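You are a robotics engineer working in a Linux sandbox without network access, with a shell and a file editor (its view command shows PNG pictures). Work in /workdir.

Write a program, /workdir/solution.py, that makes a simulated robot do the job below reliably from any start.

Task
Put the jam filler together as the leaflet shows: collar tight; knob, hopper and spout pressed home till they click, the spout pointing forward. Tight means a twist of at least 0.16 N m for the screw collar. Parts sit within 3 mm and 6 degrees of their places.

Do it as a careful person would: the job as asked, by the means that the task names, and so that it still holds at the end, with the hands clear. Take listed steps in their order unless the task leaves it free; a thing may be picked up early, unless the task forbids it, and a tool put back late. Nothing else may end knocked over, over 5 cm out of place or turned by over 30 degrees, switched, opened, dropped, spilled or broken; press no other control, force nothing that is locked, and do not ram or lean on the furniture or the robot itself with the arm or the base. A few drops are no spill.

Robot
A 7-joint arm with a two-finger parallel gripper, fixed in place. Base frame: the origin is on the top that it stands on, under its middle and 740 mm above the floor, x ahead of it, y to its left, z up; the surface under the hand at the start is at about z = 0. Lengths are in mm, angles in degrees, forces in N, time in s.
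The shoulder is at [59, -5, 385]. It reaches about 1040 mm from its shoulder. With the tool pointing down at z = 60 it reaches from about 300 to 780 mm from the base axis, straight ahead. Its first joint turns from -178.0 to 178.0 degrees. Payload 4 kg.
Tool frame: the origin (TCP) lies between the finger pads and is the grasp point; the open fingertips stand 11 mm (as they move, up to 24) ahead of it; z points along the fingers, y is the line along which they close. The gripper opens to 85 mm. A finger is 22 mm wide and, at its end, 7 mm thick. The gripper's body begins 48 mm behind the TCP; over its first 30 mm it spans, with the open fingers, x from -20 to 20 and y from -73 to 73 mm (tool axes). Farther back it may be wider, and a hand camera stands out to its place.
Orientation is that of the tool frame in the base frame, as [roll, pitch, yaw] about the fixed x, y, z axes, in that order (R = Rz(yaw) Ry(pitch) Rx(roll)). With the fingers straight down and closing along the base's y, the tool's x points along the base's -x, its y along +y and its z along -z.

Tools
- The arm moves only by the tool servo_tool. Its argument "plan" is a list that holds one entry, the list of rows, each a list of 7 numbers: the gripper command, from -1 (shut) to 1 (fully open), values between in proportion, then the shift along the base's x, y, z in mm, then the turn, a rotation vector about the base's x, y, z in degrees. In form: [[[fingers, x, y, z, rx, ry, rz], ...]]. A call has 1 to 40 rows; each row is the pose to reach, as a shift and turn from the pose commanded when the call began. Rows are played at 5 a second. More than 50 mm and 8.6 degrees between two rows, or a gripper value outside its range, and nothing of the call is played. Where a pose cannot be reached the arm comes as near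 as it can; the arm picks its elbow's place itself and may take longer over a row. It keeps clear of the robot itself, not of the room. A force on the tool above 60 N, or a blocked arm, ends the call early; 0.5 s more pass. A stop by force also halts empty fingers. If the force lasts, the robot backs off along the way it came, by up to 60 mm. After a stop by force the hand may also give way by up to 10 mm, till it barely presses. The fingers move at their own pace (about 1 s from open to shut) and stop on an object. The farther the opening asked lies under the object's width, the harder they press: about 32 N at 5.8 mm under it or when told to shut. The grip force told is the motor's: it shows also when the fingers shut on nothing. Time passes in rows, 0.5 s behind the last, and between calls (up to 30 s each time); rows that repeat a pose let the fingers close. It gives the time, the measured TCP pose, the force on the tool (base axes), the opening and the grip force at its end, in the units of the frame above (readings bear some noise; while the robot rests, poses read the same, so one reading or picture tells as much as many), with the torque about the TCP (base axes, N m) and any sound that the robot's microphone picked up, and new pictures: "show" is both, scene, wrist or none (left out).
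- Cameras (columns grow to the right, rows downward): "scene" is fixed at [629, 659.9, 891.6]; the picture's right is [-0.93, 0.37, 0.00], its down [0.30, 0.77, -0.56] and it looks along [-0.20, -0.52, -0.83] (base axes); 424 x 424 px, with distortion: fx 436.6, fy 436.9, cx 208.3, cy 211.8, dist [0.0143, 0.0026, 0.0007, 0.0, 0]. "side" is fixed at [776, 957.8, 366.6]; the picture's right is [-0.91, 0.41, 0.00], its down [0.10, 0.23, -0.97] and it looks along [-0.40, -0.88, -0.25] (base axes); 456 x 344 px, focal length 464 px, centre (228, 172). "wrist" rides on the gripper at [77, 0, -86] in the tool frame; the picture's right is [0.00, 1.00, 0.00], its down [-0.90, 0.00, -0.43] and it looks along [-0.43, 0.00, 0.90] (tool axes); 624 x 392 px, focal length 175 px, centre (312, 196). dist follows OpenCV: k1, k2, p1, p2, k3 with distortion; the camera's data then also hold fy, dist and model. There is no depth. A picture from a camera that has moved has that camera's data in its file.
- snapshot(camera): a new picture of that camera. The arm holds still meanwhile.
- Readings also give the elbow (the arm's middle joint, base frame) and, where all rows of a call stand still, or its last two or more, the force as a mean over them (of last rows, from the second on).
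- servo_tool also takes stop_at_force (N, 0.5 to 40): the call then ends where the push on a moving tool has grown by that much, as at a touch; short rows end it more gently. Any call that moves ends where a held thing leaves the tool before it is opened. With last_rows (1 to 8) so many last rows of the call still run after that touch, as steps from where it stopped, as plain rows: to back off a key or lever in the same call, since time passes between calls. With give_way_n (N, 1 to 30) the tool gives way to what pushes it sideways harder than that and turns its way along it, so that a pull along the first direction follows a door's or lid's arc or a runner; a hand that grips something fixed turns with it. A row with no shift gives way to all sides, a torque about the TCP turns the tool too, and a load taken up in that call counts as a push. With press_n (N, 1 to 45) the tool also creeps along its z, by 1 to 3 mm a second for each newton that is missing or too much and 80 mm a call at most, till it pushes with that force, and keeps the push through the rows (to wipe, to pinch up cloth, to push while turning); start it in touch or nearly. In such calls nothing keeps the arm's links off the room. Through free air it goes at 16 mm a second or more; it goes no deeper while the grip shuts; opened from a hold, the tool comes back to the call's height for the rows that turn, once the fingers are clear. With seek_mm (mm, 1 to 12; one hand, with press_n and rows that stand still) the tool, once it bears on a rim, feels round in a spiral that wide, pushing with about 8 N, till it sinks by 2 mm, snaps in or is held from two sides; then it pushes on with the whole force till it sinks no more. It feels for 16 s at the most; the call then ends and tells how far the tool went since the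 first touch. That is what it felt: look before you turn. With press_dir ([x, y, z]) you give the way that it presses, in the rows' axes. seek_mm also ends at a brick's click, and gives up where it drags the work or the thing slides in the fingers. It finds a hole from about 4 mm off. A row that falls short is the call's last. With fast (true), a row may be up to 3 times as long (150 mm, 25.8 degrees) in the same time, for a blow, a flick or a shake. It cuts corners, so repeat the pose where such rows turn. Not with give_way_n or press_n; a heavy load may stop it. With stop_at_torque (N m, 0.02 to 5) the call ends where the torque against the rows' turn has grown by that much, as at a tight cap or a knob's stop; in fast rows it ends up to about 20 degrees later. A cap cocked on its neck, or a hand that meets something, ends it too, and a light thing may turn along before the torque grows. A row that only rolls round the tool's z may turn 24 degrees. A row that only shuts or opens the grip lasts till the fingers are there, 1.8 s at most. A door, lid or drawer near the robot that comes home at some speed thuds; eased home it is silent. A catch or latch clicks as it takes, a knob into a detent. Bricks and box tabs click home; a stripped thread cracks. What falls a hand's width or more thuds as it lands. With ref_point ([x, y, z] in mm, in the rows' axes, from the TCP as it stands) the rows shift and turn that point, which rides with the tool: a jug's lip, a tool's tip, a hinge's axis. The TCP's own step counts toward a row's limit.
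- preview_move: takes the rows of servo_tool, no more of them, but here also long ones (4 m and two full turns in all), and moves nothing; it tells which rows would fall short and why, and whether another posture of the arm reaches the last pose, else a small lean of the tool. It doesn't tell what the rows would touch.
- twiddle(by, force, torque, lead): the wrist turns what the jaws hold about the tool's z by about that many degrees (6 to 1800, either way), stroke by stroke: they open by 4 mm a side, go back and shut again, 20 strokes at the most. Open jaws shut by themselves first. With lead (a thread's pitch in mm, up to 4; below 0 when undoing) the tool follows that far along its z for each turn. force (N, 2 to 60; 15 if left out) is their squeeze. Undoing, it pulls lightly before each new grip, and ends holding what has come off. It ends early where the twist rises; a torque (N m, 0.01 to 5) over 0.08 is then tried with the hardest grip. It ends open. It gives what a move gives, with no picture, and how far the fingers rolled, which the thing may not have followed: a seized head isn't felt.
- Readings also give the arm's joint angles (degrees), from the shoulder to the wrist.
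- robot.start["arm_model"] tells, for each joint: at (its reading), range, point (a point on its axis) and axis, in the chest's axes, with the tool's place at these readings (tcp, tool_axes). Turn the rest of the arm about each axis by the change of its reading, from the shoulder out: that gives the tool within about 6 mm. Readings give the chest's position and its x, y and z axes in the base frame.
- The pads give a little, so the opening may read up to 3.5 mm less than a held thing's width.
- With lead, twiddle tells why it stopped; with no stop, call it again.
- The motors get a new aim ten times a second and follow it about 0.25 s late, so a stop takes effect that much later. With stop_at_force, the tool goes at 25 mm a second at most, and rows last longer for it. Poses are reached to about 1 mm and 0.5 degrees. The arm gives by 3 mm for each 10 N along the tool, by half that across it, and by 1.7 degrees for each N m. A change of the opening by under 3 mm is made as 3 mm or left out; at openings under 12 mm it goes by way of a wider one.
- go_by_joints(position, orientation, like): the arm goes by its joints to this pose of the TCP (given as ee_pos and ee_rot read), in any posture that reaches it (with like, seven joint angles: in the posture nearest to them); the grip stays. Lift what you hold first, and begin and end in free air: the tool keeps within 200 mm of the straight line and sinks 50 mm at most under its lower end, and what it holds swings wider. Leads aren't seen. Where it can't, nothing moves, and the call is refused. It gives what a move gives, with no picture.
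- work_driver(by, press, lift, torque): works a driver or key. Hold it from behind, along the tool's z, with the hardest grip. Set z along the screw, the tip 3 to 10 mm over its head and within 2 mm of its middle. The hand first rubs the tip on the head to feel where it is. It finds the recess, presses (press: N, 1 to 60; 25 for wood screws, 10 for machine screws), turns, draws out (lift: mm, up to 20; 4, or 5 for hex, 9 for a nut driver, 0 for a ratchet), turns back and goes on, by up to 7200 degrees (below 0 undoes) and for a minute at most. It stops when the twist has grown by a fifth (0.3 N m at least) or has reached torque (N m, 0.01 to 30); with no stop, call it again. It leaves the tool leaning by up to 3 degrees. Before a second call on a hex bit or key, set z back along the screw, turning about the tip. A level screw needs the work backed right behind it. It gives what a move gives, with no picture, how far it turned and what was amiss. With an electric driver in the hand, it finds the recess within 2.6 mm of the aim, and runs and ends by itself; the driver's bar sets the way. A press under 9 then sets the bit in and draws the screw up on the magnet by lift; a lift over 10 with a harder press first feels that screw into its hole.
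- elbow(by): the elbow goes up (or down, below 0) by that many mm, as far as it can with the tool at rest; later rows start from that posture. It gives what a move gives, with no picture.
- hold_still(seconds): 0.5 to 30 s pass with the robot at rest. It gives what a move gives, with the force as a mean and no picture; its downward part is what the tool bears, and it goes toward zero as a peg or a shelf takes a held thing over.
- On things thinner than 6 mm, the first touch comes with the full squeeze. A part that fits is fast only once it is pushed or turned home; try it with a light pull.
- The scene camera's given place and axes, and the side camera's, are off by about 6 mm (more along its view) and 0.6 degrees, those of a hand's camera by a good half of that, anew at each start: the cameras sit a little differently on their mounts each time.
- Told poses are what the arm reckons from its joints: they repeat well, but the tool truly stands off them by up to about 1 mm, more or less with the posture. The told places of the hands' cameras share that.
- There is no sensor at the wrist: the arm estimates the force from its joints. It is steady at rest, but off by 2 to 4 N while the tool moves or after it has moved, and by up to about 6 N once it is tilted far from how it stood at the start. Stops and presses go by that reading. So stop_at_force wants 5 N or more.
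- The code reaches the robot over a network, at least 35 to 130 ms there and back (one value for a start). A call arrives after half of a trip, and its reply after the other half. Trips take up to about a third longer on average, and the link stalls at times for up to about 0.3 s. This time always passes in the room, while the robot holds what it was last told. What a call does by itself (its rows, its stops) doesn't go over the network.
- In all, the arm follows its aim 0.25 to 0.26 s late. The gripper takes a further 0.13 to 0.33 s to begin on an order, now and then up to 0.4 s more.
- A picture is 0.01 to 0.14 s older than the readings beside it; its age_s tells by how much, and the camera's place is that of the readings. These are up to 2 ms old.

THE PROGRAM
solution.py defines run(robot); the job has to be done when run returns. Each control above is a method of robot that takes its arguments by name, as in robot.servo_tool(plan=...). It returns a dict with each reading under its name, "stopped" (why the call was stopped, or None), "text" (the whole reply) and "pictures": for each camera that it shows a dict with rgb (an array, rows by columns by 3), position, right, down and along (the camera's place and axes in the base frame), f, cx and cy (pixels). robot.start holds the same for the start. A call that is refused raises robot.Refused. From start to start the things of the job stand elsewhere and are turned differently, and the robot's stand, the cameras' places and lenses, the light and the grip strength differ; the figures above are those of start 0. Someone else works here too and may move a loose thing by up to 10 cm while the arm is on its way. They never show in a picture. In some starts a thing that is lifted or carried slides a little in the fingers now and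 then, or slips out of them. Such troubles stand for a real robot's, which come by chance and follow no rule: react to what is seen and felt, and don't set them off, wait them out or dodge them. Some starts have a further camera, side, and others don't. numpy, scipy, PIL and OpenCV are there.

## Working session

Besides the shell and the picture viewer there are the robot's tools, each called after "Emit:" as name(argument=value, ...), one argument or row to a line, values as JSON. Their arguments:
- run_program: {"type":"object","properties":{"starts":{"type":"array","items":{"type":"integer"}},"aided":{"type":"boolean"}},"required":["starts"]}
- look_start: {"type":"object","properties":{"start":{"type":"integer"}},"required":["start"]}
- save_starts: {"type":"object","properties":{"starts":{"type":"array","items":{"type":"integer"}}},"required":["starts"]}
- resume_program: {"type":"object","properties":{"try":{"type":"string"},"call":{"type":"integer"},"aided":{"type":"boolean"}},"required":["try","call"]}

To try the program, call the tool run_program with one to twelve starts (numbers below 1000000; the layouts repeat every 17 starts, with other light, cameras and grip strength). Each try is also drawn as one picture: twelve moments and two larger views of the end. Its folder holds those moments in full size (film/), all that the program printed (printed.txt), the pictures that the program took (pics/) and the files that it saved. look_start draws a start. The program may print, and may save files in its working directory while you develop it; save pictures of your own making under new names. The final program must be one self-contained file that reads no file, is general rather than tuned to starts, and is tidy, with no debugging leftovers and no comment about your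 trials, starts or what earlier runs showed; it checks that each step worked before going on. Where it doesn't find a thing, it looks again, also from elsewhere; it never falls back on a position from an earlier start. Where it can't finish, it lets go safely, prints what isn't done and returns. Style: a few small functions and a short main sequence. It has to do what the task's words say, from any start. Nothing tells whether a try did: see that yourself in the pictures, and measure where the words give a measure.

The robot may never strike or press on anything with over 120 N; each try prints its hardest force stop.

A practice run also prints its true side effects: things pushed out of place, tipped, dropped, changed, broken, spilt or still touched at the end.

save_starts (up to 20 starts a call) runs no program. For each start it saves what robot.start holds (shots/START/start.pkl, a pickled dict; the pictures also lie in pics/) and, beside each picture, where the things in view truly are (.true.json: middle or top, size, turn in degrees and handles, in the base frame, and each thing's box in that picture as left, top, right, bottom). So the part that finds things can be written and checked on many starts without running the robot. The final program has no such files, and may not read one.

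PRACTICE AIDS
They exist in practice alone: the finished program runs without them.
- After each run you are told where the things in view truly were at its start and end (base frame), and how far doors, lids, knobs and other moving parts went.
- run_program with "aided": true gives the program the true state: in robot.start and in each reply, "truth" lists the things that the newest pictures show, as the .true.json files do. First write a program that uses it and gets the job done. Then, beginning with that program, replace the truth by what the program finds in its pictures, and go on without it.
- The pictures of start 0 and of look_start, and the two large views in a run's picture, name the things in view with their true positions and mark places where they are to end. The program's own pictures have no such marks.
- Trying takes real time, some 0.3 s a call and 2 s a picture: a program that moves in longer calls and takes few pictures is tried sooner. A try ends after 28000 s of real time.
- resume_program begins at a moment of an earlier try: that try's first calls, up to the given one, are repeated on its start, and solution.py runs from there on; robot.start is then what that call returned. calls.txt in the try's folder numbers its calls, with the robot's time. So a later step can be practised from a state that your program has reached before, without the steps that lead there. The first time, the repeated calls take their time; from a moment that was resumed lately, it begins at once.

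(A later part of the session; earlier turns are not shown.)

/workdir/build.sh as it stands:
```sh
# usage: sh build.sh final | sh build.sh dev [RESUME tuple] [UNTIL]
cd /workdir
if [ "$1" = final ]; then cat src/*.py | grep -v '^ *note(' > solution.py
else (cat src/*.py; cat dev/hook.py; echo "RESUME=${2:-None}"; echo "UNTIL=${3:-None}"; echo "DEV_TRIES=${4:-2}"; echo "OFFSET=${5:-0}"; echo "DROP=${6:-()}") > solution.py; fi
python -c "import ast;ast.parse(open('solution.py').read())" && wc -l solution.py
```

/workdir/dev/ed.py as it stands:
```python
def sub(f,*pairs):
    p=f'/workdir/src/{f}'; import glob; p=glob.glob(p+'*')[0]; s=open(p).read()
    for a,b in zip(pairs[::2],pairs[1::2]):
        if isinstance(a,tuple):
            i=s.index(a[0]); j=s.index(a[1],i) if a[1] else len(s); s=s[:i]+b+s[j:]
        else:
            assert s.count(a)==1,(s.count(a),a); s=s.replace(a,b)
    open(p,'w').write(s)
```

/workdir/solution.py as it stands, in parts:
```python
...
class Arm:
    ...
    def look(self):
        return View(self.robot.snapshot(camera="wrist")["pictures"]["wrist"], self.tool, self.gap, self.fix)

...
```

Emit:
run_program(
  starts=[136,137,138,139,140,141,142,143,144,146,148,151],
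  aided=true,
)

```text
start 136: the program ran to its end; ended at 851 s after 406 calls; force stops 0; side effects: none; picture: runs/037_start136/film.png
truly, at the start (base frame, mm): jam filler base middle [541.0, 83.0, 53.0], turned -134.0 degrees; spring middle [343.0, -83.0, 18.0], turned 155.0 degrees; plunger middle [571.0, -39.0, 42.0], turned -93.0 degrees; valve ball middle [359.0, 173.0, 9.0], turned 83.0 degrees; hopper lid middle [444.0, 287.0, 17.0], turned 15.0 degrees; screw collar middle [409.0, -177.0, 9.0], turned 79.0 degrees; red plunger knob middle [351.0, 31.0, 14.0], turned -23.0 degrees; spout middle [642.0, 298.0, 7.0], turned 30.0 degrees; jam hopper middle [730.0, 144.0, 60.0], turned 57.0 degrees; leaflet middle [698.0, -130.0, 133.0], turned -137.0 degrees; window gable middle [320.0, -313.0, 62.0], turned -135.0 degrees; door gable middle [291.0, -284.0, 62.0], turned -135.0 degrees; gingerbread chimney middle [318.0, -149.0, 20.0], turned -135.0 degrees; gingerbread wall middle [261.0, -254.0, 40.0], turned -135.0 degrees; gingerbread wall middle [231.0, -224.0, 40.0], turned -135.0 degrees; biscuit rack middle [276.0, -269.0, 10.0], turned -135.0 degrees
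truly, at the end (base frame, mm): jam filler base middle [541.0, 83.0, 53.0], turned -134.0 degrees; spring middle [525.0, 66.0, 63.0], turned 155.0 degrees; plunger middle [524.0, 65.0, 123.0], turned -86.0 degrees; valve ball middle [580.0, 124.0, 35.0], turned 79.0 degrees; hopper lid middle [580.0, 123.0, 155.0], turned 13.0 degrees; screw collar middle [524.0, 65.0, 102.0], turned 73.0 degrees; red plunger knob middle [524.0, 65.0, 167.0], turned -28.0 degrees; spout middle [472.0, 49.0, 74.0], turned -134.0 degrees; jam hopper middle [579.0, 123.0, 95.0], turned 41.0 degrees; parts holder middle [642.0, 209.0, 13.0], turned -137.0 degrees; leaflet middle [698.0, -130.0, 133.0], turned -137.0 degrees; gingerbread chimney middle [318.0, -149.0, 20.0], turned -135.0 degrees
The jam filler is put together.

start 137: the program ran to its end; ended at 849 s after 402 calls; force stops 0; side effects: none; picture: runs/037_start137/film.png
truly, at the start (base frame, mm): jam filler base middle [322.0, 559.0, 53.0], turned -91.0 degrees; spring middle [174.0, 517.0, 18.0], turned -69.0 degrees; plunger middle [416.0, 418.0, 42.0], turned -174.0 degrees; valve ball middle [270.0, 847.0, 9.0], turned -32.0 degrees; hopper lid middle [91.0, 672.0, 17.0], turned -10.0 degrees; screw collar middle [196.0, 424.0, 9.0], turned -17.0 degrees; red plunger knob middle [322.0, 370.0, 14.0], turned -33.0 degrees; spout middle [211.0, 731.0, 13.0], turned -114.0 degrees; jam hopper middle [362.0, 739.0, 60.0], turned 79.0 degrees; window gable middle [448.0, 155.0, 62.0], turned -90.0 degrees; door gable middle [406.0, 155.0, 62.0], turned -90.0 degrees; gingerbread wall middle [364.0, 155.0, 40.0], turned -90.0 degrees; biscuit rack middle [385.0, 155.0, 10.0], turned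 -90.0 degrees; gingerbread wall middle [322.0, 155.0, 40.0], turned -90.0 degrees; gingerbread chimney middle [330.0, 270.0, 20.0], turned -90.0 degrees; leaflet middle [578.0, 493.0, 133.0], turned -90.0 degrees
truly, at the end (base frame, mm): jam filler base middle [322.0, 559.0, 53.0], turned -91.0 degrees; spring middle [321.0, 535.0, 63.0], turned -107.0 degrees; plunger middle [322.0, 534.0, 123.0], turned -180.0 degrees; valve ball middle [322.0, 615.0, 35.0], turned -112.0 degrees; hopper lid middle [324.0, 614.0, 155.0], turned -10.0 degrees; screw collar middle [322.0, 534.0, 102.0], turned -26.0 degrees; red plunger knob middle [322.0, 534.0, 167.0], turned -40.0 degrees; spout middle [295.0, 487.0, 74.0], turned -92.0 degrees; jam hopper middle [323.0, 614.0, 95.0], turned -156.0 degrees; leaflet middle [578.0, 493.0, 133.0], turned -90.0 degrees; parts holder middle [288.0, 753.0, 13.0], turned -101.0 degrees; gingerbread chimney middle [330.0, 270.0, 20.0], turned -90.0 degrees
spring: the spring isn't where it was
The jam filler is put together.

start 138: the program ran to its end; ended at 729 s after 341 calls; force stops 0; side effects: none; picture: runs/037_start138/film.png
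truly, at the start (base frame, mm): jam filler base middle [512.0, 37.0, 53.0], turned -133.0 degrees; spring middle [399.0, 178.0, 18.0], turned -157.0 degrees; plunger middle [340.0, -16.0, 42.0], turned -50.0 degrees; valve ball middle [430.0, -96.0, 9.0], turned 115.0 degrees; hopper lid middle [470.0, 218.0, 17.0], turned 45.0 degrees; screw collar middle [373.0, 107.0, 9.0], turned 21.0 degrees; red plunger knob middle [318.0, -84.0, 14.0], turned 166.0 degrees; spout middle [509.0, 317.0, 7.0], turned -57.0 degrees; jam hopper middle [696.0, 136.0, 60.0], turned 45.0 degrees; parts holder middle [643.0, 188.0, 13.0], turned -135.0 degrees
truly, at the end (base frame, mm): jam filler base middle [512.0, 37.0, 53.0], turned -133.0 degrees; spring middle [496.0, 20.0, 63.0], turned -136.0 degrees; plunger middle [495.0, 19.0, 123.0], turned -17.0 degrees; hopper lid middle [550.0, 78.0, 155.0], turned 40.0 degrees; screw collar middle [495.0, 19.0, 102.0], turned 33.0 degrees; red plunger knob middle [495.0, 19.0, 167.0], turned 173.0 degrees; spout middle [443.0, 1.0, 74.0], turned -132.0 degrees; jam hopper middle [550.0, 77.0, 95.0], turned 28.0 degrees; parts holder middle [640.0, 188.0, 13.0], turned -135.0 degrees; leaflet middle [626.0, -175.0, 133.0], turned -135.0 degrees
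The jam filler is put together.

start 139: the program ran to its end; ended at 856 s after 399 calls; force stops 0; side effects: none; picture: runs/037_start139/film.png
truly, at the start (base frame, mm): jam filler base middle [321.0, -352.0, 53.0], turned -177.0 degrees; spring middle [287.0, -238.0, 18.0], turned 162.0 degrees; plunger middle [127.0, -281.0, 42.0], turned -139.0 degrees; valve ball middle [568.0, -302.0, 9.0], turned -67.0 degrees; hopper lid middle [391.0, -195.0, 17.0], turned 171.0 degrees; screw collar middle [183.0, -173.0, 9.0], turned -147.0 degrees; red plunger knob middle [271.0, -141.0, 14.0], turned 4.0 degrees; spout middle [318.0, -440.0, 12.0], turned -91.0 degrees; jam hopper middle [505.0, -390.0, 60.0], turned 0.0 degrees; leaflet middle [318.0, -586.0, 133.0], turned -179.0 degrees; gingerbread chimney middle [20.0, -330.0, 20.0], turned 180.0 degrees; door gable middle [-95.0, -406.0, 62.0], turned 180.0 degrees; window gable middle [-95.0, -448.0, 62.0], turned 180.0 degrees; gingerbread wall middle [-95.0, -364.0, 40.0], turned 180.0 degrees; gingerbread wall middle [-95.0, -322.0, 40.0], turned 180.0 degrees
truly, at the end (base frame, mm): jam filler base middle [321.0, -352.0, 53.0], turned -177.0 degrees; spring middle [298.0, -353.0, 63.0], turned 157.0 degrees; plunger middle [297.0, -354.0, 123.0], turned -140.0 degrees; valve ball middle [377.0, -348.0, 35.0], turned -28.0 degrees; hopper lid middle [377.0, -349.0, 155.0], turned 175.0 degrees; screw collar middle [296.0, -353.0, 102.0], turned -154.0 degrees; red plunger knob middle [297.0, -354.0, 167.0], turned 2.0 degrees; spout middle [246.0, -330.0, 74.0], turned -175.0 degrees; jam hopper middle [376.0, -348.0, 95.0], turned 0.0 degrees; leaflet middle [318.0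, -586.0, 133.0], turned -179.0 degrees; parts holder middle [505.0, -315.0, 13.0], turned 180.0 degrees; gingerbread chimney middle [20.0, -330.0, 20.0], turned 180.0 degrees
spout: the spout left the fingers
spring: the spring isn't where it was
The jam filler is put together.

start 140: the program ran to its end; ended at 821 s after 382 calls; force stops 0; side effects: none; picture: runs/037_start140/film.png
truly, at the start (base frame, mm): jam filler base middle [576.0, 95.0, 53.0], turned -135.0 degrees; spring middle [413.0, 17.0, 18.0], turned -105.0 degrees; plunger middle [624.0, -8.0, 42.0], turned 25.0 degrees; valve ball middle [619.0, 377.0, 9.0], turned -75.0 degrees; hopper lid middle [491.0, 352.0, 17.0], turned 144.0 degrees; screw collar middle [472.0, 203.0, 9.0], turned 3.0 degrees; red plunger knob middle [378.0, 122.0, 14.0], turned -25.0 degrees; spout middle [589.0, 263.0, 7.0], turned 12.0 degrees; jam hopper middle [739.0, 187.0, 60.0], turned 45.0 degrees; leaflet middle [747.0, -75.0, 133.0], turned -136.0 degrees; gingerbread chimney middle [354.0, -113.0, 20.0], turned -135.0 degrees; door gable middle [326.0, -248.0, 62.0], turned -135.0 degrees; window gable middle [356.0, -278.0, 62.0], turned -135.0 degrees; gingerbread wall middle [296.0, -219.0, 40.0], turned -135.0 degrees; gingerbread wall middle [267.0, -189.0, 40.0], turned -135.0 degrees; biscuit rack middle [311.0, -233.0, 10.0], turned -135.0 degrees
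truly, at the end (base frame, mm): jam filler base middle [576.0, 95.0, 53.0], turned -135.0 degrees; spring middle [559.0, 80.0, 63.0], turned -104.0 degrees; plunger middle [559.0, 78.0, 123.0], turned 25.0 degrees; valve ball middle [616.0, 135.0, 35.0], turned -71.0 degrees; hopper lid middle [616.0, 134.0, 155.0], turned 146.0 degrees; screw collar middle [558.0, 78.0, 102.0], turned 1.0 degrees; red plunger knob middle [559.0, 78.0, 167.0], turned -21.0 degrees; spout middle [505.0, 61.0, 74.0], turned -131.0 degrees; jam hopper middle [615.0, 134.0, 95.0], turned 32.0 degrees; parts holder middle [686.0, 240.0, 13.0], turned -135.0 degrees; leaflet middle [747.0, -75.0, 133.0], turned -136.0 degrees; gingerbread chimney middle [354.0, -113.0, 20.0], turned -135.0 degrees
spout: the spout isn't where it was
The jam filler is put together.

start 141: the program ran to its end; ended at 800 s after 356 calls; force stops 0; side effects: none; picture: runs/037_start141/film.png
truly, at the start (base frame, mm): jam filler base middle [548.0, 106.0, 53.0], turned 44.0 degrees; spring middle [479.0, -49.0, 18.0], turned 23.0 degrees; plunger middle [392.0, 49.0, 42.0], turned 44.0 degrees; valve ball middle [545.0, 347.0, 9.0], turned -167.0 degrees; hopper lid middle [440.0, 273.0, 17.0], turned 112.0 degrees; screw collar middle [565.0, -49.0, 9.0], turned 122.0 degrees; red plunger knob middle [411.0, -144.0, 14.0], turned -27.0 degrees; spout middle [676.0, 44.0, 7.0], turned 44.0 degrees; jam hopper middle [761.0, 176.0, 60.0], turned 34.0 degrees; window gable middle [356.0, -278.0, 62.0], turned -135.0 degrees; door gable middle [326.0, -248.0, 62.0], turned -135.0 degrees; gingerbread wall middle [296.0, -219.0, 40.0], turned -135.0 degrees; gingerbread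 wall middle [267.0, -189.0, 40.0], turned -135.0 degrees; gingerbread chimney middle [354.0, -113.0, 20.0], turned -135.0 degrees; biscuit rack middle [311.0, -233.0, 10.0], turned -135.0 degrees; leaflet middle [720.0, -105.0, 133.0], turned -135.0 degrees
truly, at the end (base frame, mm): jam filler base middle [548.0, 106.0, 53.0], turned 44.0 degrees; spring middle [567.0, 123.0, 63.0], turned 13.0 degrees; plunger middle [567.0, 123.0, 123.0], turned 43.0 degrees; hopper lid middle [509.0, 67.0, 155.0], turned 116.0 degrees; screw collar middle [566.0, 123.0, 102.0], turned 130.0 degrees; red plunger knob middle [567.0, 123.0, 167.0], turned -26.0 degrees; spout middle [618.0, 137.0, 74.0], turned 41.0 degrees; jam hopper middle [509.0, 68.0, 95.0], turned 39.0 degrees; gingerbread chimney middle [354.0, -113.0, 20.0], turned -135.0 degrees; leaflet middle [720.0, -105.0, 133.0], turned -135.0 degrees; parts holder middle [718.0, 238.0, 13.0], turned -146.0 degrees; gingerbread roof middle [247.0, -57.0, 10.0], turned -135.0 degrees; gingerbread wall middle [267.0, -189.0, 40.0], turned -135.0 degrees
The jam filler is put together.

start 142: the program ran to its end; ended at 764 s after 365 calls; force stops 0; side effects: none; picture: runs/037_start142/film.png
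truly, at the start (base frame, mm): jam filler base middle [483.0, 23.0, 53.0], turned -138.0 degrees; spring middle [621.0, -8.0, 18.0], turned -15.0 degrees; plunger middle [320.0, -1.0, 42.0], turned 174.0 degrees; valve ball middle [474.0, 180.0, 9.0], turned 25.0 degrees; hopper lid middle [361.0, 236.0, 17.0], turned 112.0 degrees; screw collar middle [387.0, 97.0, 9.0], turned -168.0 degrees; red plunger knob middle [323.0, -129.0, 14.0], turned 118.0 degrees; spout middle [584.0, 320.0, 7.0], turned -63.0 degrees; jam hopper middle [689.0, 115.0, 60.0], turned 44.0 degrees; leaflet middle [661.0, -157.0, 133.0], turned -134.0 degrees; window gable middle [285.0, -349.0, 62.0], turned -135.0 degrees; door gable middle [255.0, -319.0, 62.0], turned -135.0 degrees; gingerbread chimney middle [283.0, -184.0, 20.0], turned -135.0 degrees; gingerbread wall middle [226.0, -289.0, 40.0], turned -135.0 degrees; biscuit rack middle [240.0, -304.0, 10.0], turned -135.0 degrees; gingerbread wall middle [196.0, -260.0, 40.0], turned -135.0 degrees
truly, at the end (base frame, mm): jam filler base middle [483.0, 23.0, 53.0], turned -138.0 degrees; spring middle [466.0, 7.0, 63.0], turned 18.0 degrees; plunger middle [465.0, 7.0, 123.0], turned 178.0 degrees; hopper lid middle [524.0, 60.0, 155.0], turned 111.0 degrees; screw collar middle [465.0, 6.0, 102.0], turned -173.0 degrees; red plunger knob middle [465.0, 7.0, 167.0], turned 111.0 degrees; spout middle [412.0, -6.0, 74.0], turned -139.0 degrees; jam hopper middle [524.0, 60.0, 95.0], turned -5.0 degrees; parts holder middle [637.0, 169.0, 13.0], turned -136.0 degrees; leaflet middle [661.0, -157.0, 133.0], turned -134.0 degrees; gingerbread chimney middle [283.0, -184.0, 20.0], turned -135.0 degrees
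spring: the spring isn't where it was
The jam filler is put together.

start 143: the program ran to its end; ended at 769 s after 353 calls; force stops 0; side effects: none; picture: runs/037_start143/film.png
truly, at the start (base frame, mm): jam filler base middle [265.0, -650.0, 53.0], turned 140.0 degrees; spring middle [317.0, -556.0, 18.0], turned -67.0 degrees; plunger middle [145.0, -674.0, 42.0], turned -42.0 degrees; valve ball middle [263.0, -466.0, 9.0], turned -48.0 degrees; hopper lid middle [492.0, -501.0, 17.0], turned -146.0 degrees; screw collar middle [30.0, -565.0, 9.0], turned 136.0 degrees; red plunger knob middle [433.0, -604.0, 14.0], turned 144.0 degrees; spout middle [347.0, -433.0, 7.0], turned -46.0 degrees; jam hopper middle [394.0, -814.0, 50.0], turned 100.0 degrees; gingerbread roof middle [84.0, -317.0, 10.0], turned 135.0 degrees
truly, at the end (base frame, mm): jam filler base middle [265.0, -650.0, 53.0], turned 139.0 degrees; spring middle [247.0, -633.0, 63.0], turned -69.0 degrees; plunger middle [246.0, -633.0, 123.0], turned -38.0 degrees; valve ball middle [308.0, -687.0, 35.0], turned -1.0 degrees; hopper lid middle [308.0, -686.0, 155.0], turned -141.0 degrees; screw collar middle [246.0, -634.0, 102.0], turned 130.0 degrees; red plunger knob middle [246.0, -633.0, 167.0], turned 140.0 degrees; spout middle [226.0, -582.0, 74.0], turned 141.0 degrees; jam hopper middle [307.0, -686.0, 95.0], turned -172.0 degrees; parts holder middle [382.0, -756.0, 13.0], turned 135.0 degrees; leaflet middle [37.0, -791.0, 133.0], turned 135.0 degrees; gingerbread chimney middle [28.0, -424.0, 20.0], turned 135.0 degrees
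The jam filler is put together.

start 144: the program ran to its end; ended at 808 s after 380 calls; force stops 0; side effects: none; picture: runs/037_start144/film.png
truly, at the start (base frame, mm): jam filler base middle [365.0, 541.0, 53.0], turned -114.0 degrees; spring middle [237.0, 372.0, 18.0], turned 62.0 degrees; plunger middle [239.0, 624.0, 42.0], turned 95.0 degrees; valve ball middle [143.0, 789.0, 9.0], turned 79.0 degrees; hopper lid middle [88.0, 673.0, 17.0], turned 66.0 degrees; screw collar middle [222.0, 521.0, 9.0], turned -15.0 degrees; red plunger knob middle [116.0, 407.0, 14.0], turned -119.0 degrees; spout middle [128.0, 514.0, 7.0], turned -85.0 degrees; jam hopper middle [342.0, 744.0, 60.0], turned -135.0 degrees; gingerbread chimney middle [330.0, 270.0, 20.0], turned -90.0 degrees; gingerbread roof middle [215.0, 234.0, 10.0], turned -90.0 degrees; gingerbread wall middle [322.0, 155.0, 40.0], turned -90.0 degrees; gingerbread wall middle [364.0, 155.0, 40.0], turned -90.0 degrees; door gable middle [406.0, 155.0, 62.0], turned -90.0 degrees; gingerbread roof middle [215.0, 122.0, 10.0], turned -90.0 degrees; window gable middle [448.0, 155.0, 62.0], turned -90.0 degrees
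truly, at the end (base frame, mm): jam filler base middle [365.0, 541.0, 53.0], turned -114.0 degrees; spring middle [355.0, 518.0, 63.0], turned 62.0 degrees; plunger middle [355.0, 518.0, 123.0], turned 100.0 degrees; valve ball middle [388.0, 591.0, 35.0], turned -40.0 degrees; hopper lid middle [389.0, 591.0, 155.0], turned 68.0 degrees; screw collar middle [355.0, 518.0, 102.0], turned -9.0 degrees; red plunger knob middle [355.0, 518.0, 167.0], turned -140.0 degrees; spout middle [312.0, 486.0, 74.0], turned -116.0 degrees; jam hopper middle [388.0, 591.0, 95.0], turned 84.0 degrees; leaflet middle [583.0, 513.0, 133.0], turned -91.0 degrees; parts holder middle [326.0, 733.0, 13.0], turned -92.0 degrees; gingerbread chimney middle [330.0, 270.0, 20.0], turned -90.0 degrees; door gable middle [406.0, 155.0, 62.0], turned -90.0 degrees; window gable middle [448.0, 155.0, 62.0], turned -90.0 degrees; gingerbread wall middle [364.0, 155.0, 40.0], turned -90.0 degrees
The jam filler is put together.

start 146: the program ran to its end; ended at 753 s after 362 calls; force stops 0; side effects: none; picture: runs/037_start146/film.png
truly, at the start (base frame, mm): jam filler base middle [647.0, 237.0, 53.0], turned -135.0 degrees; spring middle [497.0, 287.0, 18.0], turned 88.0 degrees; plunger middle [532.0, 103.0, 42.0], turned 53.0 degrees; valve ball middle [746.0, 461.0, 9.0], turned 165.0 degrees; hopper lid middle [561.0, 415.0, 17.0], turned -149.0 degrees; screw collar middle [700.0, 141.0, 9.0], turned -150.0 degrees; red plunger knob middle [476.0, 204.0, 14.0], turned -42.0 degrees; spout middle [440.0, 362.0, 7.0], turned 151.0 degrees; jam hopper middle [810.0, 329.0, 60.0], turned 45.0 degrees; gingerbread chimney middle [424.0, 28.0, 20.0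], turned -135.0 degrees; leaflet middle [791.0, 36.0, 133.0], turned -135.0 degrees; door gable middle [397.0, -107.0, 62.0], turned -135.0 degrees; gingerbread wall middle [337.0, -47.0, 40.0], turned -135.0 degrees; gingerbread wall middle [367.0, -77.0, 40.0], turned -135.0 degrees; gingerbread roof middle [318.0, 84.0, 10.0], turned -135.0 degrees; window gable middle [426.0, -137.0, 62.0], turned -135.0 degrees
truly, at the end (base frame, mm): jam filler base middle [647.0, 237.0, 53.0], turned -135.0 degrees; spring middle [630.0, 220.0, 63.0], turned 95.0 degrees; plunger middle [630.0, 219.0, 123.0], turned 59.0 degrees; valve ball middle [685.0, 275.0, 35.0], turned 79.0 degrees; hopper lid middle [687.0, 276.0, 155.0], turned -151.0 degrees; screw collar middle [629.0, 219.0, 102.0], turned -141.0 degrees; red plunger knob middle [630.0, 219.0, 167.0], turned -35.0 degrees; spout middle [577.0, 204.0, 74.0], turned -136.0 degrees; jam hopper middle [686.0, 276.0, 95.0], turned 104.0 degrees; leaflet middle [791.0, 36.0, 133.0], turned -135.0 degrees; parts holder middle [756.0, 381.0, 13.0], turned -135.0 degrees; gingerbread chimney middle [424.0, 28.0, 20.0], turned -135.0 degrees; gingerbread roof middle [318.0, 84.0, 10.0], turned -135.0 degrees
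spring: the spring isn't where it was
The jam filler is put together.

start 148: the program ran to its end; ended at 871 s after 383 calls; force stops 0; side effects: none; picture: runs/037_start148/film.png
truly, at the start (base frame, mm): jam filler base middle [298.0, 623.0, 53.0], turned -87.0 degrees; spring middle [140.0, 492.0, 18.0], turned -39.0 degrees; plunger middle [235.0, 459.0, 42.0], turned -55.0 degrees; valve ball middle [122.0, 729.0, 9.0], turned 84.0 degrees; hopper lid middle [83.0, 593.0, 17.0], turned 120.0 degrees; screw collar middle [300.0, 434.0, 9.0], turned 12.0 degrees; red plunger knob middle [382.0, 464.0, 14.0], turned -59.0 degrees; spout middle [131.0, 815.0, 11.0], turned 175.0 degrees; jam hopper middle [275.0, 792.0, 60.0], turned 174.0 degrees; door gable middle [356.0, 205.0, 62.0], turned -90.0 degrees; window gable middle [398.0, 205.0, 62.0], turned -90.0 degrees; gingerbread wall middle [314.0, 205.0, 40.0], turned -90.0 degrees; gingerbread chimney middle [280.0, 320.0, 20.0], turned -90.0 degrees; gingerbread wall middle [272.0, 205.0, 40.0], turned -90.0 degrees; biscuit rack middle [335.0, 205.0, 10.0], turned -90.0 degrees; gingerbread roof middle [165.0, 284.0, 10.0], turned -90.0 degrees
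truly, at the end (base frame, mm): jam filler base middle [298.0, 623.0, 53.0], turned -87.0 degrees; spring middle [300.0, 599.0, 63.0], turned -51.0 degrees; plunger middle [300.0, 598.0, 123.0], turned -57.0 degrees; valve ball middle [295.0, 676.0, 35.0], turned -17.0 degrees; hopper lid middle [296.0, 679.0, 155.0], turned 111.0 degrees; screw collar middle [300.0, 598.0, 102.0], turned 11.0 degrees; red plunger knob middle [300.0, 598.0, 167.0], turned -66.0 degrees; spout middle [276.0, 548.0, 74.0], turned -85.0 degrees; jam hopper middle [296.0, 678.0, 95.0], turned 62.0 degrees; leaflet middle [537.0, 574.0, 133.0], turned -91.0 degrees; parts holder middle [265.0, 806.0, 13.0], turned -90.0 degrees; gingerbread chimney middle [280.0, 320.0, 20.0], turned -90.0 degrees
The jam filler is put together.

start 151: the program ran to its end; ended at 786 s after 363 calls; force stops 0; side effects: none; picture: runs/037_start151/film.png
truly, at the start (base frame, mm): jam filler base middle [624.0, -290.0, 53.0], turned 177.0 degrees; spring middle [594.0, -126.0, 18.0], turned -101.0 degrees; plunger middle [450.0, -160.0, 42.0], turned -12.0 degrees; valve ball middle [561.0, -195.0, 9.0], turned -158.0 degrees; hopper lid middle [722.0, -161.0, 17.0], turned 1.0 degrees; screw collar middle [446.0, -350.0, 9.0], turned 69.0 degrees; red plunger knob middle [770.0, -18.0, 14.0], turned 100.0 degrees; spout middle [628.0, -404.0, 9.0], turned 107.0 degrees; jam hopper middle [840.0, -296.0, 60.0], turned -1.0 degrees; leaflet middle [630.0, -533.0, 133.0], turned 180.0 degrees; gingerbread chimney middle [320.0, -280.0, 20.0], turned 180.0 degrees; door gable middle [205.0, -356.0, 62.0], turned 180.0 degrees; gingerbread roof middle [284.0, -165.0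, 10.0], turned 180.0 degrees; gingerbread wall middle [205.0, -314.0, 40.0], turned 180.0 degrees; window gable middle [205.0, -398.0, 62.0], turned 180.0 degrees; gingerbread wall middle [205.0, -272.0, 40.0], turned 180.0 degrees
truly, at the end (base frame, mm): jam filler base middle [624.0, -290.0, 53.0], turned 177.0 degrees; spring middle [600.0, -286.0, 63.0], turned -96.0 degrees; plunger middle [599.0, -288.0, 123.0], turned -18.0 degrees; hopper lid middle [679.0, -292.0, 155.0], turned 0.0 degrees; screw collar middle [600.0, -288.0, 102.0], turned 72.0 degrees; red plunger knob middle [599.0, -288.0, 167.0], turned 102.0 degrees; spout middle [553.0, -259.0, 74.0], turned 177.0 degrees; jam hopper middle [679.0, -293.0, 95.0], turned -106.0 degrees; leaflet middle [630.0, -533.0, 133.0], turned 180.0 degrees; parts holder middle [841.0, -221.0, 13.0], turned 179.0 degrees; gingerbread chimney middle [320.0, -280.0, 20.0], turned 180.0 degrees; gingerbread roof middle [284.0, -165.0, 10.0], turned 180.0 degrees
The jam filler is put together.
```

```bash
cd /workdir; sh build.sh final; cat > dev/lint.py <<'E'
import ast,sys,re
src=open('/workdir/solution.py').read(); t=ast.parse(src)
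loads={n.id for n in ast.walk(t) if isinstance(n,ast.Name) and isinstance(n.ctx,ast.Load)}|{n.attr for n in ast.walk(t) if isinstance(n,ast.Attribute) and isinstance(n.ctx,ast.Load)}
for n in ast.walk(t):
    if isinstance(n,(ast.FunctionDef,ast.ClassDef)) and n.name not in loads and not n.name.startswith('__') and n.name!='run': print('unused def',n.name)
    if isinstance(n,(ast.Import,ast.ImportFrom)):
        for a in n.names:
            if (a.asname or a.name) not in loads: print('unused import',a.name)
    if isinstance(n,ast.FunctionDef):
        L={m.id for m in ast.walk(n) if isinstance(m,ast.Name) and isinstance(m.ctx,ast.Load)}
        S={m.id for m in ast.walk(n) if isinstance(m,ast.Name) and isinstance(m.ctx,ast.Store)}|{a.arg for a in n.args.args}
        if S-L-{'_','self'}: print('unused local',n.name,S-L-{'_','self'})
        if n.end_lineno-n.lineno>24: print('long',n.name,n.end_lineno-n.lineno)
    if isinstance(n,ast.Attribute) and isinstance(n.ctx,ast.Store) and n.attr not in loads: print('unused attr',n.attr)
for n in t.body:
    if isinstance(n,ast.Assign):
        for m in ast.walk(n):
            if isinstance(m,ast.Name) and isinstance(m.ctx,ast.Store) and m.id not in loads: print('unused global',m.id)
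print(re.findall(r'open\(|pickle|truth|imwrite|np\.load|np\.save',src))
E
python dev/lint.py; grep -n "#" solution.py | grep -v -e "-----" | cut -c1-170; grep -n "print(" solution.py
```

```text
1631 solution.py
long pick 27
long push_clear 28
[]
22:REACH = 726  # from the shoulder to the wrist
23:CAMERA = np.array([77.0, 0, -86])  # in the tool frame
244:# The robot's pedestal, column and pole.
510:# Tilt and roll of a part as it lies: the spout on either side or with its nozzle over the table's edge.
894:# The tool's pose is in the part's frame. The fingers come down from above, and may then run in along their length.
898:# Where a part is pinched, the best first: the height on its axis, its width there, how far the fingertips
899:# reach past that point, and how far beside the pads' middle it lies. The hopper's 5 mm are its wall.
1010:# The least evidence for a thing, in the order in which they are searched for.
1177:# In the base's frame, whose front faces -y: a part's x, the heights of its foot where it meets its seat,
1178:# where it may be let go and where it ends, and the step in which it is tried round about when it bears on the rim.
1184:SUNK = ("spring", "ball")  # these show only from above
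1185:THREAD = 12  # how much higher the collar may rest while it is loose
1187:# The tries in steps toward the camera, where a picture tells least, and across. Each round begins with a new look.
1564:# The forces with which a part is pressed, and how far it is rocked in the base's x and y meanwhile.
1576:        sag = 3 * (name == "spout")  # the loose spout leans toward its nozzle
1607:            print(f"{name}: {trouble}")
1619:    print("Not done:", ", ".join(f"{step.__name__} {name}" for step, name in steps))
1631:    print("The jam filler is put together.")
```

```bash
cd /workdir; python - <<'E'
exec(open('/workdir/dev/ed.py').read())
sub('g_','# The tries in steps toward the camera, where a picture tells least, and across. Each round begins with a new look.','# Where a seat is felt for, in steps toward the camera, where a picture tells least, and across. Each round has a new look.')
E
sh build.sh final; cp solution.py /tmp/solution_final1.py; md5sum solution.py
```

```text
1631 solution.py
f42554a563eec30adb4f6b4bdea6198c  solution.py
```

Emit:
run_program(
  starts=[1000,1001,1002,1003,1004,1005,1006,1007,1008],
)

```text
start 1000: the program ran to its end; ended at 770 s after 367 calls; force stops 0; side effects: none; picture: runs/038_start1000/film.png
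truly, at the start (base frame, mm): jam filler base middle [340.0, 375.0, 53.0], turned -90.0 degrees; spring middle [83.0, 312.0, 18.0], turned -13.0 degrees; plunger middle [191.0, 199.0, 42.0], turned -18.0 degrees; valve ball middle [277.0, 513.0, 9.0], turned -38.0 degrees; hopper lid middle [149.0, 412.0, 17.0], turned 76.0 degrees; screw collar middle [215.0, 301.0, 9.0], turned 12.0 degrees; red plunger knob middle [332.0, 198.0, 14.0], turned 81.0 degrees; spout middle [107.0, 544.0, 10.0], turned 129.0 degrees; jam hopper middle [344.0, 596.0, 60.0], turned 95.0 degrees; parts holder middle [269.0, 589.0, 13.0], turned -85.0 degrees
truly, at the end (base frame, mm): jam filler base middle [340.0, 375.0, 53.0], turned -90.0 degrees; spring middle [340.0, 351.0, 63.0], turned -2.0 degrees; plunger middle [340.0, 351.0, 123.0], turned -23.0 degrees; valve ball middle [338.0, 429.0, 35.0], turned 33.0 degrees; hopper lid middle [340.0, 431.0, 155.0], turned 65.0 degrees; screw collar middle [340.0, 350.0, 102.0], turned 2.0 degrees; red plunger knob middle [340.0, 351.0, 167.0], turned 96.0 degrees; spout middle [314.0, 303.0, 74.0], turned -91.0 degrees; jam hopper middle [340.0, 430.0, 95.0], turned 67.0 degrees; leaflet middle [548.0, 376.0, 133.0], turned -80.0 degrees; parts holder middle [269.0, 589.0, 13.0], turned -85.0 degrees; gingerbread chimney middle [330.0, 70.0, 20.0], turned -90.0 degrees
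The jam filler is put together.

start 1001: the program ran to its end; ended at 813 s after 387 calls; force stops 0; side effects: none; picture: runs/038_start1001/film.png
truly, at the start (base frame, mm): jam filler base middle [624.0, -290.0, 53.0], turned 177.0 degrees; spring middle [594.0, -126.0, 18.0], turned -101.0 degrees; plunger middle [450.0, -160.0, 42.0], turned -12.0 degrees; valve ball middle [561.0, -195.0, 9.0], turned -158.0 degrees; hopper lid middle [722.0, -161.0, 17.0], turned 1.0 degrees; screw collar middle [446.0, -350.0, 9.0], turned 69.0 degrees; red plunger knob middle [770.0, -18.0, 14.0], turned 100.0 degrees; spout middle [628.0, -404.0, 9.0], turned 107.0 degrees; jam hopper middle [840.0, -296.0, 60.0], turned -1.0 degrees
truly, at the end (base frame, mm): jam filler base middle [624.0, -290.0, 53.0], turned 177.0 degrees; spring middle [600.0, -288.0, 63.0], turned -97.0 degrees; plunger middle [599.0, -288.0, 123.0], turned -15.0 degrees; valve ball middle [679.0, -294.0, 35.0], turned -159.0 degrees; hopper lid middle [680.0, -293.0, 155.0], turned 8.0 degrees; screw collar middle [599.0, -288.0, 102.0], turned 77.0 degrees; red plunger knob middle [599.0, -288.0, 167.0], turned 107.0 degrees; spout middle [555.0, -259.0, 74.0], turned 173.0 degrees; jam hopper middle [679.0, -293.0, 95.0], turned -138.0 degrees; leaflet middle [630.0, -533.0, 133.0], turned 180.0 degrees; parts holder middle [842.0, -220.0, 13.0], turned 179.0 degrees; gingerbread chimney middle [320.0, -280.0, 20.0], turned 180.0 degrees
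The jam filler is put together.

start 1002: the program ran to its end; ended at 814 s after 363 calls; force stops 0; side effects: none; picture: runs/038_start1002/film.png
truly, at the start (base frame, mm): jam filler base middle [344.0, 554.0, 53.0], turned -93.0 degrees; spring middle [440.0, 426.0, 18.0], turned -52.0 degrees; plunger middle [186.0, 474.0, 42.0], turned 86.0 degrees; valve ball middle [193.0, 680.0, 9.0], turned -146.0 degrees; hopper lid middle [207.0, 580.0, 17.0], turned 97.0 degrees; screw collar middle [243.0, 398.0, 9.0], turned 23.0 degrees; red plunger knob middle [117.0, 682.0, 14.0], turned -10.0 degrees; spout middle [193.0, 811.0, 7.0], turned -65.0 degrees; jam hopper middle [414.0, 763.0, 60.0], turned 97.0 degrees; gingerbread chimney middle [330.0, 270.0, 20.0], turned -90.0 degrees; leaflet middle [587.0, 518.0, 133.0], turned -89.0 degrees; door gable middle [406.0, 155.0, 62.0], turned -90.0 degrees; window gable middle [448.0, 155.0, 62.0], turned -90.0 degrees; gingerbread wall middle [364.0, 155.0, 40.0], turned -90.0 degrees; gingerbread wall middle [322.0, 155.0, 40.0], turned -90.0 degrees; biscuit rack middle [385.0, 155.0, 10.0], turned -90.0 degrees
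truly, at the end (base frame, mm): jam filler base middle [344.0, 554.0, 53.0], turned -93.0 degrees; spring middle [344.0, 528.0, 63.0], turned -48.0 degrees; plunger middle [343.0, 530.0, 123.0], turned 92.0 degrees; valve ball middle [346.0, 609.0, 35.0], turned 173.0 degrees; hopper lid middle [346.0, 609.0, 155.0], turned 93.0 degrees; screw collar middle [343.0, 530.0, 102.0], turned 22.0 degrees; red plunger knob middle [343.0, 530.0, 167.0], turned -14.0 degrees; spout middle [314.0, 482.0, 74.0], turned -91.0 degrees; jam hopper middle [347.0, 609.0, 95.0], turned 162.0 degrees; leaflet middle [587.0, 518.0, 133.0], turned -89.0 degrees; parts holder middle [339.0, 754.0, 13.0], turned -83.0 degrees; gingerbread chimney middle [330.0, 270.0, 20.0], turned -90.0 degrees; gingerbread roof middle [215.0, 234.0, 10.0], turned -90.0 degrees; door gable middle [406.0, 155.0, 62.0], turned -90.0 degrees
The jam filler is put together.

start 1003: the program ran to its end; ended at 784 s after 358 calls; force stops 0; side effects: none; picture: runs/038_start1003/film.png
truly, at the start (base frame, mm): jam filler base middle [541.0, 83.0, 53.0], turned -134.0 degrees; spring middle [343.0, -83.0, 18.0], turned 155.0 degrees; plunger middle [571.0, -39.0, 42.0], turned -93.0 degrees; valve ball middle [359.0, 173.0, 9.0], turned 83.0 degrees; hopper lid middle [444.0, 287.0, 17.0], turned 15.0 degrees; screw collar middle [409.0, -177.0, 9.0], turned 79.0 degrees; red plunger knob middle [351.0, 31.0, 14.0], turned -23.0 degrees; spout middle [642.0, 298.0, 7.0], turned 30.0 degrees; jam hopper middle [730.0, 144.0, 60.0], turned 57.0 degrees; leaflet middle [698.0, -130.0, 133.0], turned -137.0 degrees; gingerbread chimney middle [318.0, -149.0, 20.0], turned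 -135.0 degrees; door gable middle [291.0, -284.0, 62.0], turned -135.0 degrees; window gable middle [320.0, -313.0, 62.0], turned -135.0 degrees; gingerbread wall middle [261.0, -254.0, 40.0], turned -135.0 degrees; gingerbread wall middle [231.0, -224.0, 40.0], turned -135.0 degrees; parts holder middle [642.0, 209.0, 13.0], turned -137.0 degrees
truly, at the end (base frame, mm): jam filler base middle [541.0, 83.0, 53.0], turned -134.0 degrees; spring middle [524.0, 67.0, 63.0], turned 158.0 degrees; plunger middle [524.0, 66.0, 123.0], turned -90.0 degrees; valve ball middle [580.0, 124.0, 35.0], turned 69.0 degrees; hopper lid middle [580.0, 124.0, 155.0], turned 22.0 degrees; screw collar middle [524.0, 65.0, 102.0], turned 81.0 degrees; red plunger knob middle [524.0, 66.0, 167.0], turned -22.0 degrees; spout middle [471.0, 48.0, 74.0], turned -132.0 degrees; jam hopper middle [579.0, 123.0, 95.0], turned 44.0 degrees; parts holder middle [640.0, 209.0, 13.0], turned -138.0 degrees; leaflet middle [698.0, -130.0, 133.0], turned -137.0 degrees; gingerbread chimney middle [318.0, -149.0, 20.0], turned -135.0 degrees
The jam filler is put together.

start 1004: the program ran to its end; ended at 819 s after 390 calls; force stops 0; side effects: none; picture: runs/038_start1004/film.png
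truly, at the start (base frame, mm): jam filler base middle [322.0, 559.0, 53.0], turned -91.0 degrees; spring middle [174.0, 517.0, 18.0], turned -69.0 degrees; plunger middle [416.0, 418.0, 42.0], turned -174.0 degrees; valve ball middle [270.0, 847.0, 9.0], turned -32.0 degrees; hopper lid middle [91.0, 672.0, 17.0], turned -10.0 degrees; screw collar middle [196.0, 424.0, 9.0], turned -17.0 degrees; red plunger knob middle [322.0, 370.0, 14.0], turned -33.0 degrees; spout middle [211.0, 731.0, 13.0], turned -114.0 degrees; jam hopper middle [362.0, 739.0, 60.0], turned 79.0 degrees
truly, at the end (base frame, mm): jam filler base middle [322.0, 559.0, 53.0], turned -91.0 degrees; spring middle [322.0, 534.0, 63.0], turned -57.0 degrees; plunger middle [322.0, 534.0, 123.0], turned -167.0 degrees; valve ball middle [322.0, 614.0, 35.0], turned -96.0 degrees; hopper lid middle [323.0, 614.0, 155.0], turned -19.0 degrees; screw collar middle [322.0, 534.0, 102.0], turned -16.0 degrees; red plunger knob middle [322.0, 534.0, 167.0], turned -33.0 degrees; spout middle [295.0, 487.0, 74.0], turned -93.0 degrees; jam hopper middle [323.0, 614.0, 95.0], turned -79.0 degrees; leaflet middle [578.0, 493.0, 133.0], turned -90.0 degrees; parts holder middle [288.0, 754.0, 13.0], turned -100.0 degrees; gingerbread chimney middle [330.0, 270.0, 20.0], turned -90.0 degrees; gingerbread roof middle [215.0, 234.0, 10.0], turned -90.0 degrees
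knob: the knob left the fingers
The jam filler is put together.

start 1005: the program ran to its end; ended at 711 s after 356 calls; force stops 0; side effects: none; picture: runs/038_start1005/film.png
truly, at the start (base frame, mm): jam filler base middle [512.0, 37.0, 53.0], turned -133.0 degrees; spring middle [399.0, 178.0, 18.0], turned -157.0 degrees; plunger middle [340.0, -16.0, 42.0], turned -50.0 degrees; valve ball middle [430.0, -96.0, 9.0], turned 115.0 degrees; hopper lid middle [470.0, 218.0, 17.0], turned 45.0 degrees; screw collar middle [373.0, 107.0, 9.0], turned 21.0 degrees; red plunger knob middle [318.0, -84.0, 14.0], turned 166.0 degrees; spout middle [509.0, 317.0, 7.0], turned -57.0 degrees; jam hopper middle [696.0, 136.0, 60.0], turned 45.0 degrees
truly, at the end (base frame, mm): jam filler base middle [512.0, 37.0, 53.0], turned -133.0 degrees; spring middle [496.0, 21.0, 63.0], turned -177.0 degrees; plunger middle [496.0, 19.0, 123.0], turned -44.0 degrees; valve ball middle [551.0, 77.0, 35.0], turned 111.0 degrees; hopper lid middle [550.0, 78.0, 155.0], turned 44.0 degrees; screw collar middle [495.0, 19.0, 102.0], turned 18.0 degrees; red plunger knob middle [496.0, 19.0, 167.0], turned 160.0 degrees; spout middle [443.0, 2.0, 74.0], turned -134.0 degrees; jam hopper middle [550.0, 78.0, 95.0], turned 35.0 degrees; parts holder middle [642.0, 189.0, 13.0], turned -135.0 degrees; leaflet middle [626.0, -175.0, 133.0], turned -135.0 degrees
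The jam filler is put together.

start 1006: the program ran to its end; ended at 829 s after 381 calls; force stops 0; side effects: none; picture: runs/038_start1006/film.png
truly, at the start (base frame, mm): jam filler base middle [321.0, -352.0, 53.0], turned -177.0 degrees; spring middle [287.0, -238.0, 18.0], turned 162.0 degrees; plunger middle [127.0, -281.0, 42.0], turned -139.0 degrees; valve ball middle [568.0, -302.0, 9.0], turned -67.0 degrees; hopper lid middle [391.0, -195.0, 17.0], turned 171.0 degrees; screw collar middle [183.0, -173.0, 9.0], turned -147.0 degrees; red plunger knob middle [271.0, -141.0, 14.0], turned 4.0 degrees; spout middle [318.0, -440.0, 12.0], turned -91.0 degrees; jam hopper middle [505.0, -390.0, 60.0], turned 0.0 degrees; parts holder middle [505.0, -315.0, 13.0], turned -180.0 degrees; leaflet middle [318.0, -586.0, 133.0], turned -179.0 degrees
truly, at the end (base frame, mm): jam filler base middle [321.0, -352.0, 53.0], turned -177.0 degrees; spring middle [297.0, -353.0, 63.0], turned -178.0 degrees; plunger middle [297.0, -353.0, 123.0], turned -136.0 degrees; valve ball middle [376.0, -349.0, 35.0], turned -111.0 degrees; hopper lid middle [376.0, -349.0, 155.0], turned 179.0 degrees; screw collar middle [296.0, -353.0, 102.0], turned -162.0 degrees; red plunger knob middle [297.0, -353.0, 167.0], turned -6.0 degrees; spout middle [247.0, -330.0, 74.0], turned -176.0 degrees; jam hopper middle [376.0, -348.0, 95.0], turned -1.0 degrees; leaflet middle [318.0, -586.0, 133.0], turned -179.0 degrees; parts holder middle [505.0, -314.0, 13.0], turned 180.0 degrees; gingerbread chimney middle [20.0, -330.0, 20.0], turned 180.0 degrees
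spring: the fingers closed to 0.0 mm on the spring
knob: the knob isn't where it was
The jam filler is put together.

start 1007: the program ran to its end; ended at 776 s after 401 calls; force stops 0; side effects: none; picture: runs/038_start1007/film.png
truly, at the start (base frame, mm): jam filler base middle [576.0, 95.0, 53.0], turned -135.0 degrees; spring middle [413.0, 17.0, 18.0], turned -105.0 degrees; plunger middle [624.0, -8.0, 42.0], turned 25.0 degrees; valve ball middle [619.0, 377.0, 9.0], turned -75.0 degrees; hopper lid middle [491.0, 352.0, 17.0], turned 144.0 degrees; screw collar middle [472.0, 203.0, 9.0], turned 3.0 degrees; red plunger knob middle [378.0, 122.0, 14.0], turned -25.0 degrees; spout middle [589.0, 263.0, 7.0], turned 12.0 degrees; jam hopper middle [739.0, 187.0, 60.0], turned 45.0 degrees; parts holder middle [686.0, 240.0, 13.0], turned -135.0 degrees; leaflet middle [747.0, -75.0, 133.0], turned -136.0 degrees; gingerbread chimney middle [354.0, -113.0, 20.0], turned -135.0 degrees; gingerbread roof middle [247.0, -57.0, 10.0], turned -135.0 degrees
truly, at the end (base frame, mm): jam filler base middle [576.0, 95.0, 53.0], turned -135.0 degrees; spring middle [559.0, 79.0, 63.0], turned -104.0 degrees; plunger middle [558.0, 78.0, 123.0], turned 20.0 degrees; valve ball middle [615.0, 135.0, 35.0], turned -75.0 degrees; hopper lid middle [616.0, 135.0, 155.0], turned 143.0 degrees; screw collar middle [558.0, 78.0, 102.0], turned 0.0 degrees; red plunger knob middle [558.0, 78.0, 167.0], turned -21.0 degrees; spout middle [506.0, 63.0, 74.0], turned -136.0 degrees; jam hopper middle [615.0, 134.0, 95.0], turned 33.0 degrees; leaflet middle [747.0, -75.0, 133.0], turned -136.0 degrees; parts holder middle [685.0, 240.0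, 13.0], turned -135.0 degrees; gingerbread chimney middle [354.0, -113.0, 20.0], turned -135.0 degrees; gingerbread roof middle [247.0, -57.0, 10.0], turned -135.0 degrees
The jam filler is put together.

start 1008: the program ran to its end; ended at 832 s after 385 calls; force stops 0; side effects: none; picture: runs/038_start1008/film.png
truly, at the start (base frame, mm): jam filler base middle [548.0, 106.0, 53.0], turned 44.0 degrees; spring middle [479.0, -49.0, 18.0], turned 23.0 degrees; plunger middle [392.0, 49.0, 42.0], turned 44.0 degrees; valve ball middle [545.0, 347.0, 9.0], turned -167.0 degrees; hopper lid middle [440.0, 273.0, 17.0], turned 112.0 degrees; screw collar middle [565.0, -49.0, 9.0], turned 122.0 degrees; red plunger knob middle [411.0, -144.0, 14.0], turned -27.0 degrees; spout middle [676.0, 44.0, 7.0], turned 44.0 degrees; jam hopper middle [761.0, 176.0, 60.0], turned 34.0 degrees; parts holder middle [719.0, 238.0, 13.0], turned -146.0 degrees
truly, at the end (base frame, mm): jam filler base middle [548.0, 106.0, 53.0], turned 44.0 degrees; plunger middle [566.0, 123.0, 123.0], turned 42.0 degrees; hopper lid middle [508.0, 69.0, 155.0], turned 112.0 degrees; screw collar middle [566.0, 123.0, 102.0], turned 121.0 degrees; red plunger knob middle [566.0, 123.0, 167.0], turned -20.0 degrees; spout middle [618.0, 137.0, 74.0], turned 41.0 degrees; jam hopper middle [509.0, 68.0, 95.0], turned 33.0 degrees; gingerbread chimney middle [354.0, -113.0, 20.0], turned -135.0 degrees; parts holder middle [719.0, 238.0, 13.0], turned -146.0 degrees; leaflet middle [720.0, -105.0, 133.0], turned -135.0 degrees; gingerbread roof middle [247.0, -57.0, 10.0], turned -135.0 degrees; gingerbread wall middle [267.0, -189.0, 40.0], turned -135.0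 degrees
The jam filler is put together.
```

```bash
cd /workdir && md5sum solution.py && wc -l solution.py && ls runs | tail -12
```

```text
f42554a563eec30adb4f6b4bdea6198c  solution.py
1631 solution.py
037_start146
037_start148
037_start151
038_start1000
038_start1001
038_start1002
038_start1003
038_start1004
038_start1005
038_start1006
038_start1007
038_start1008
```

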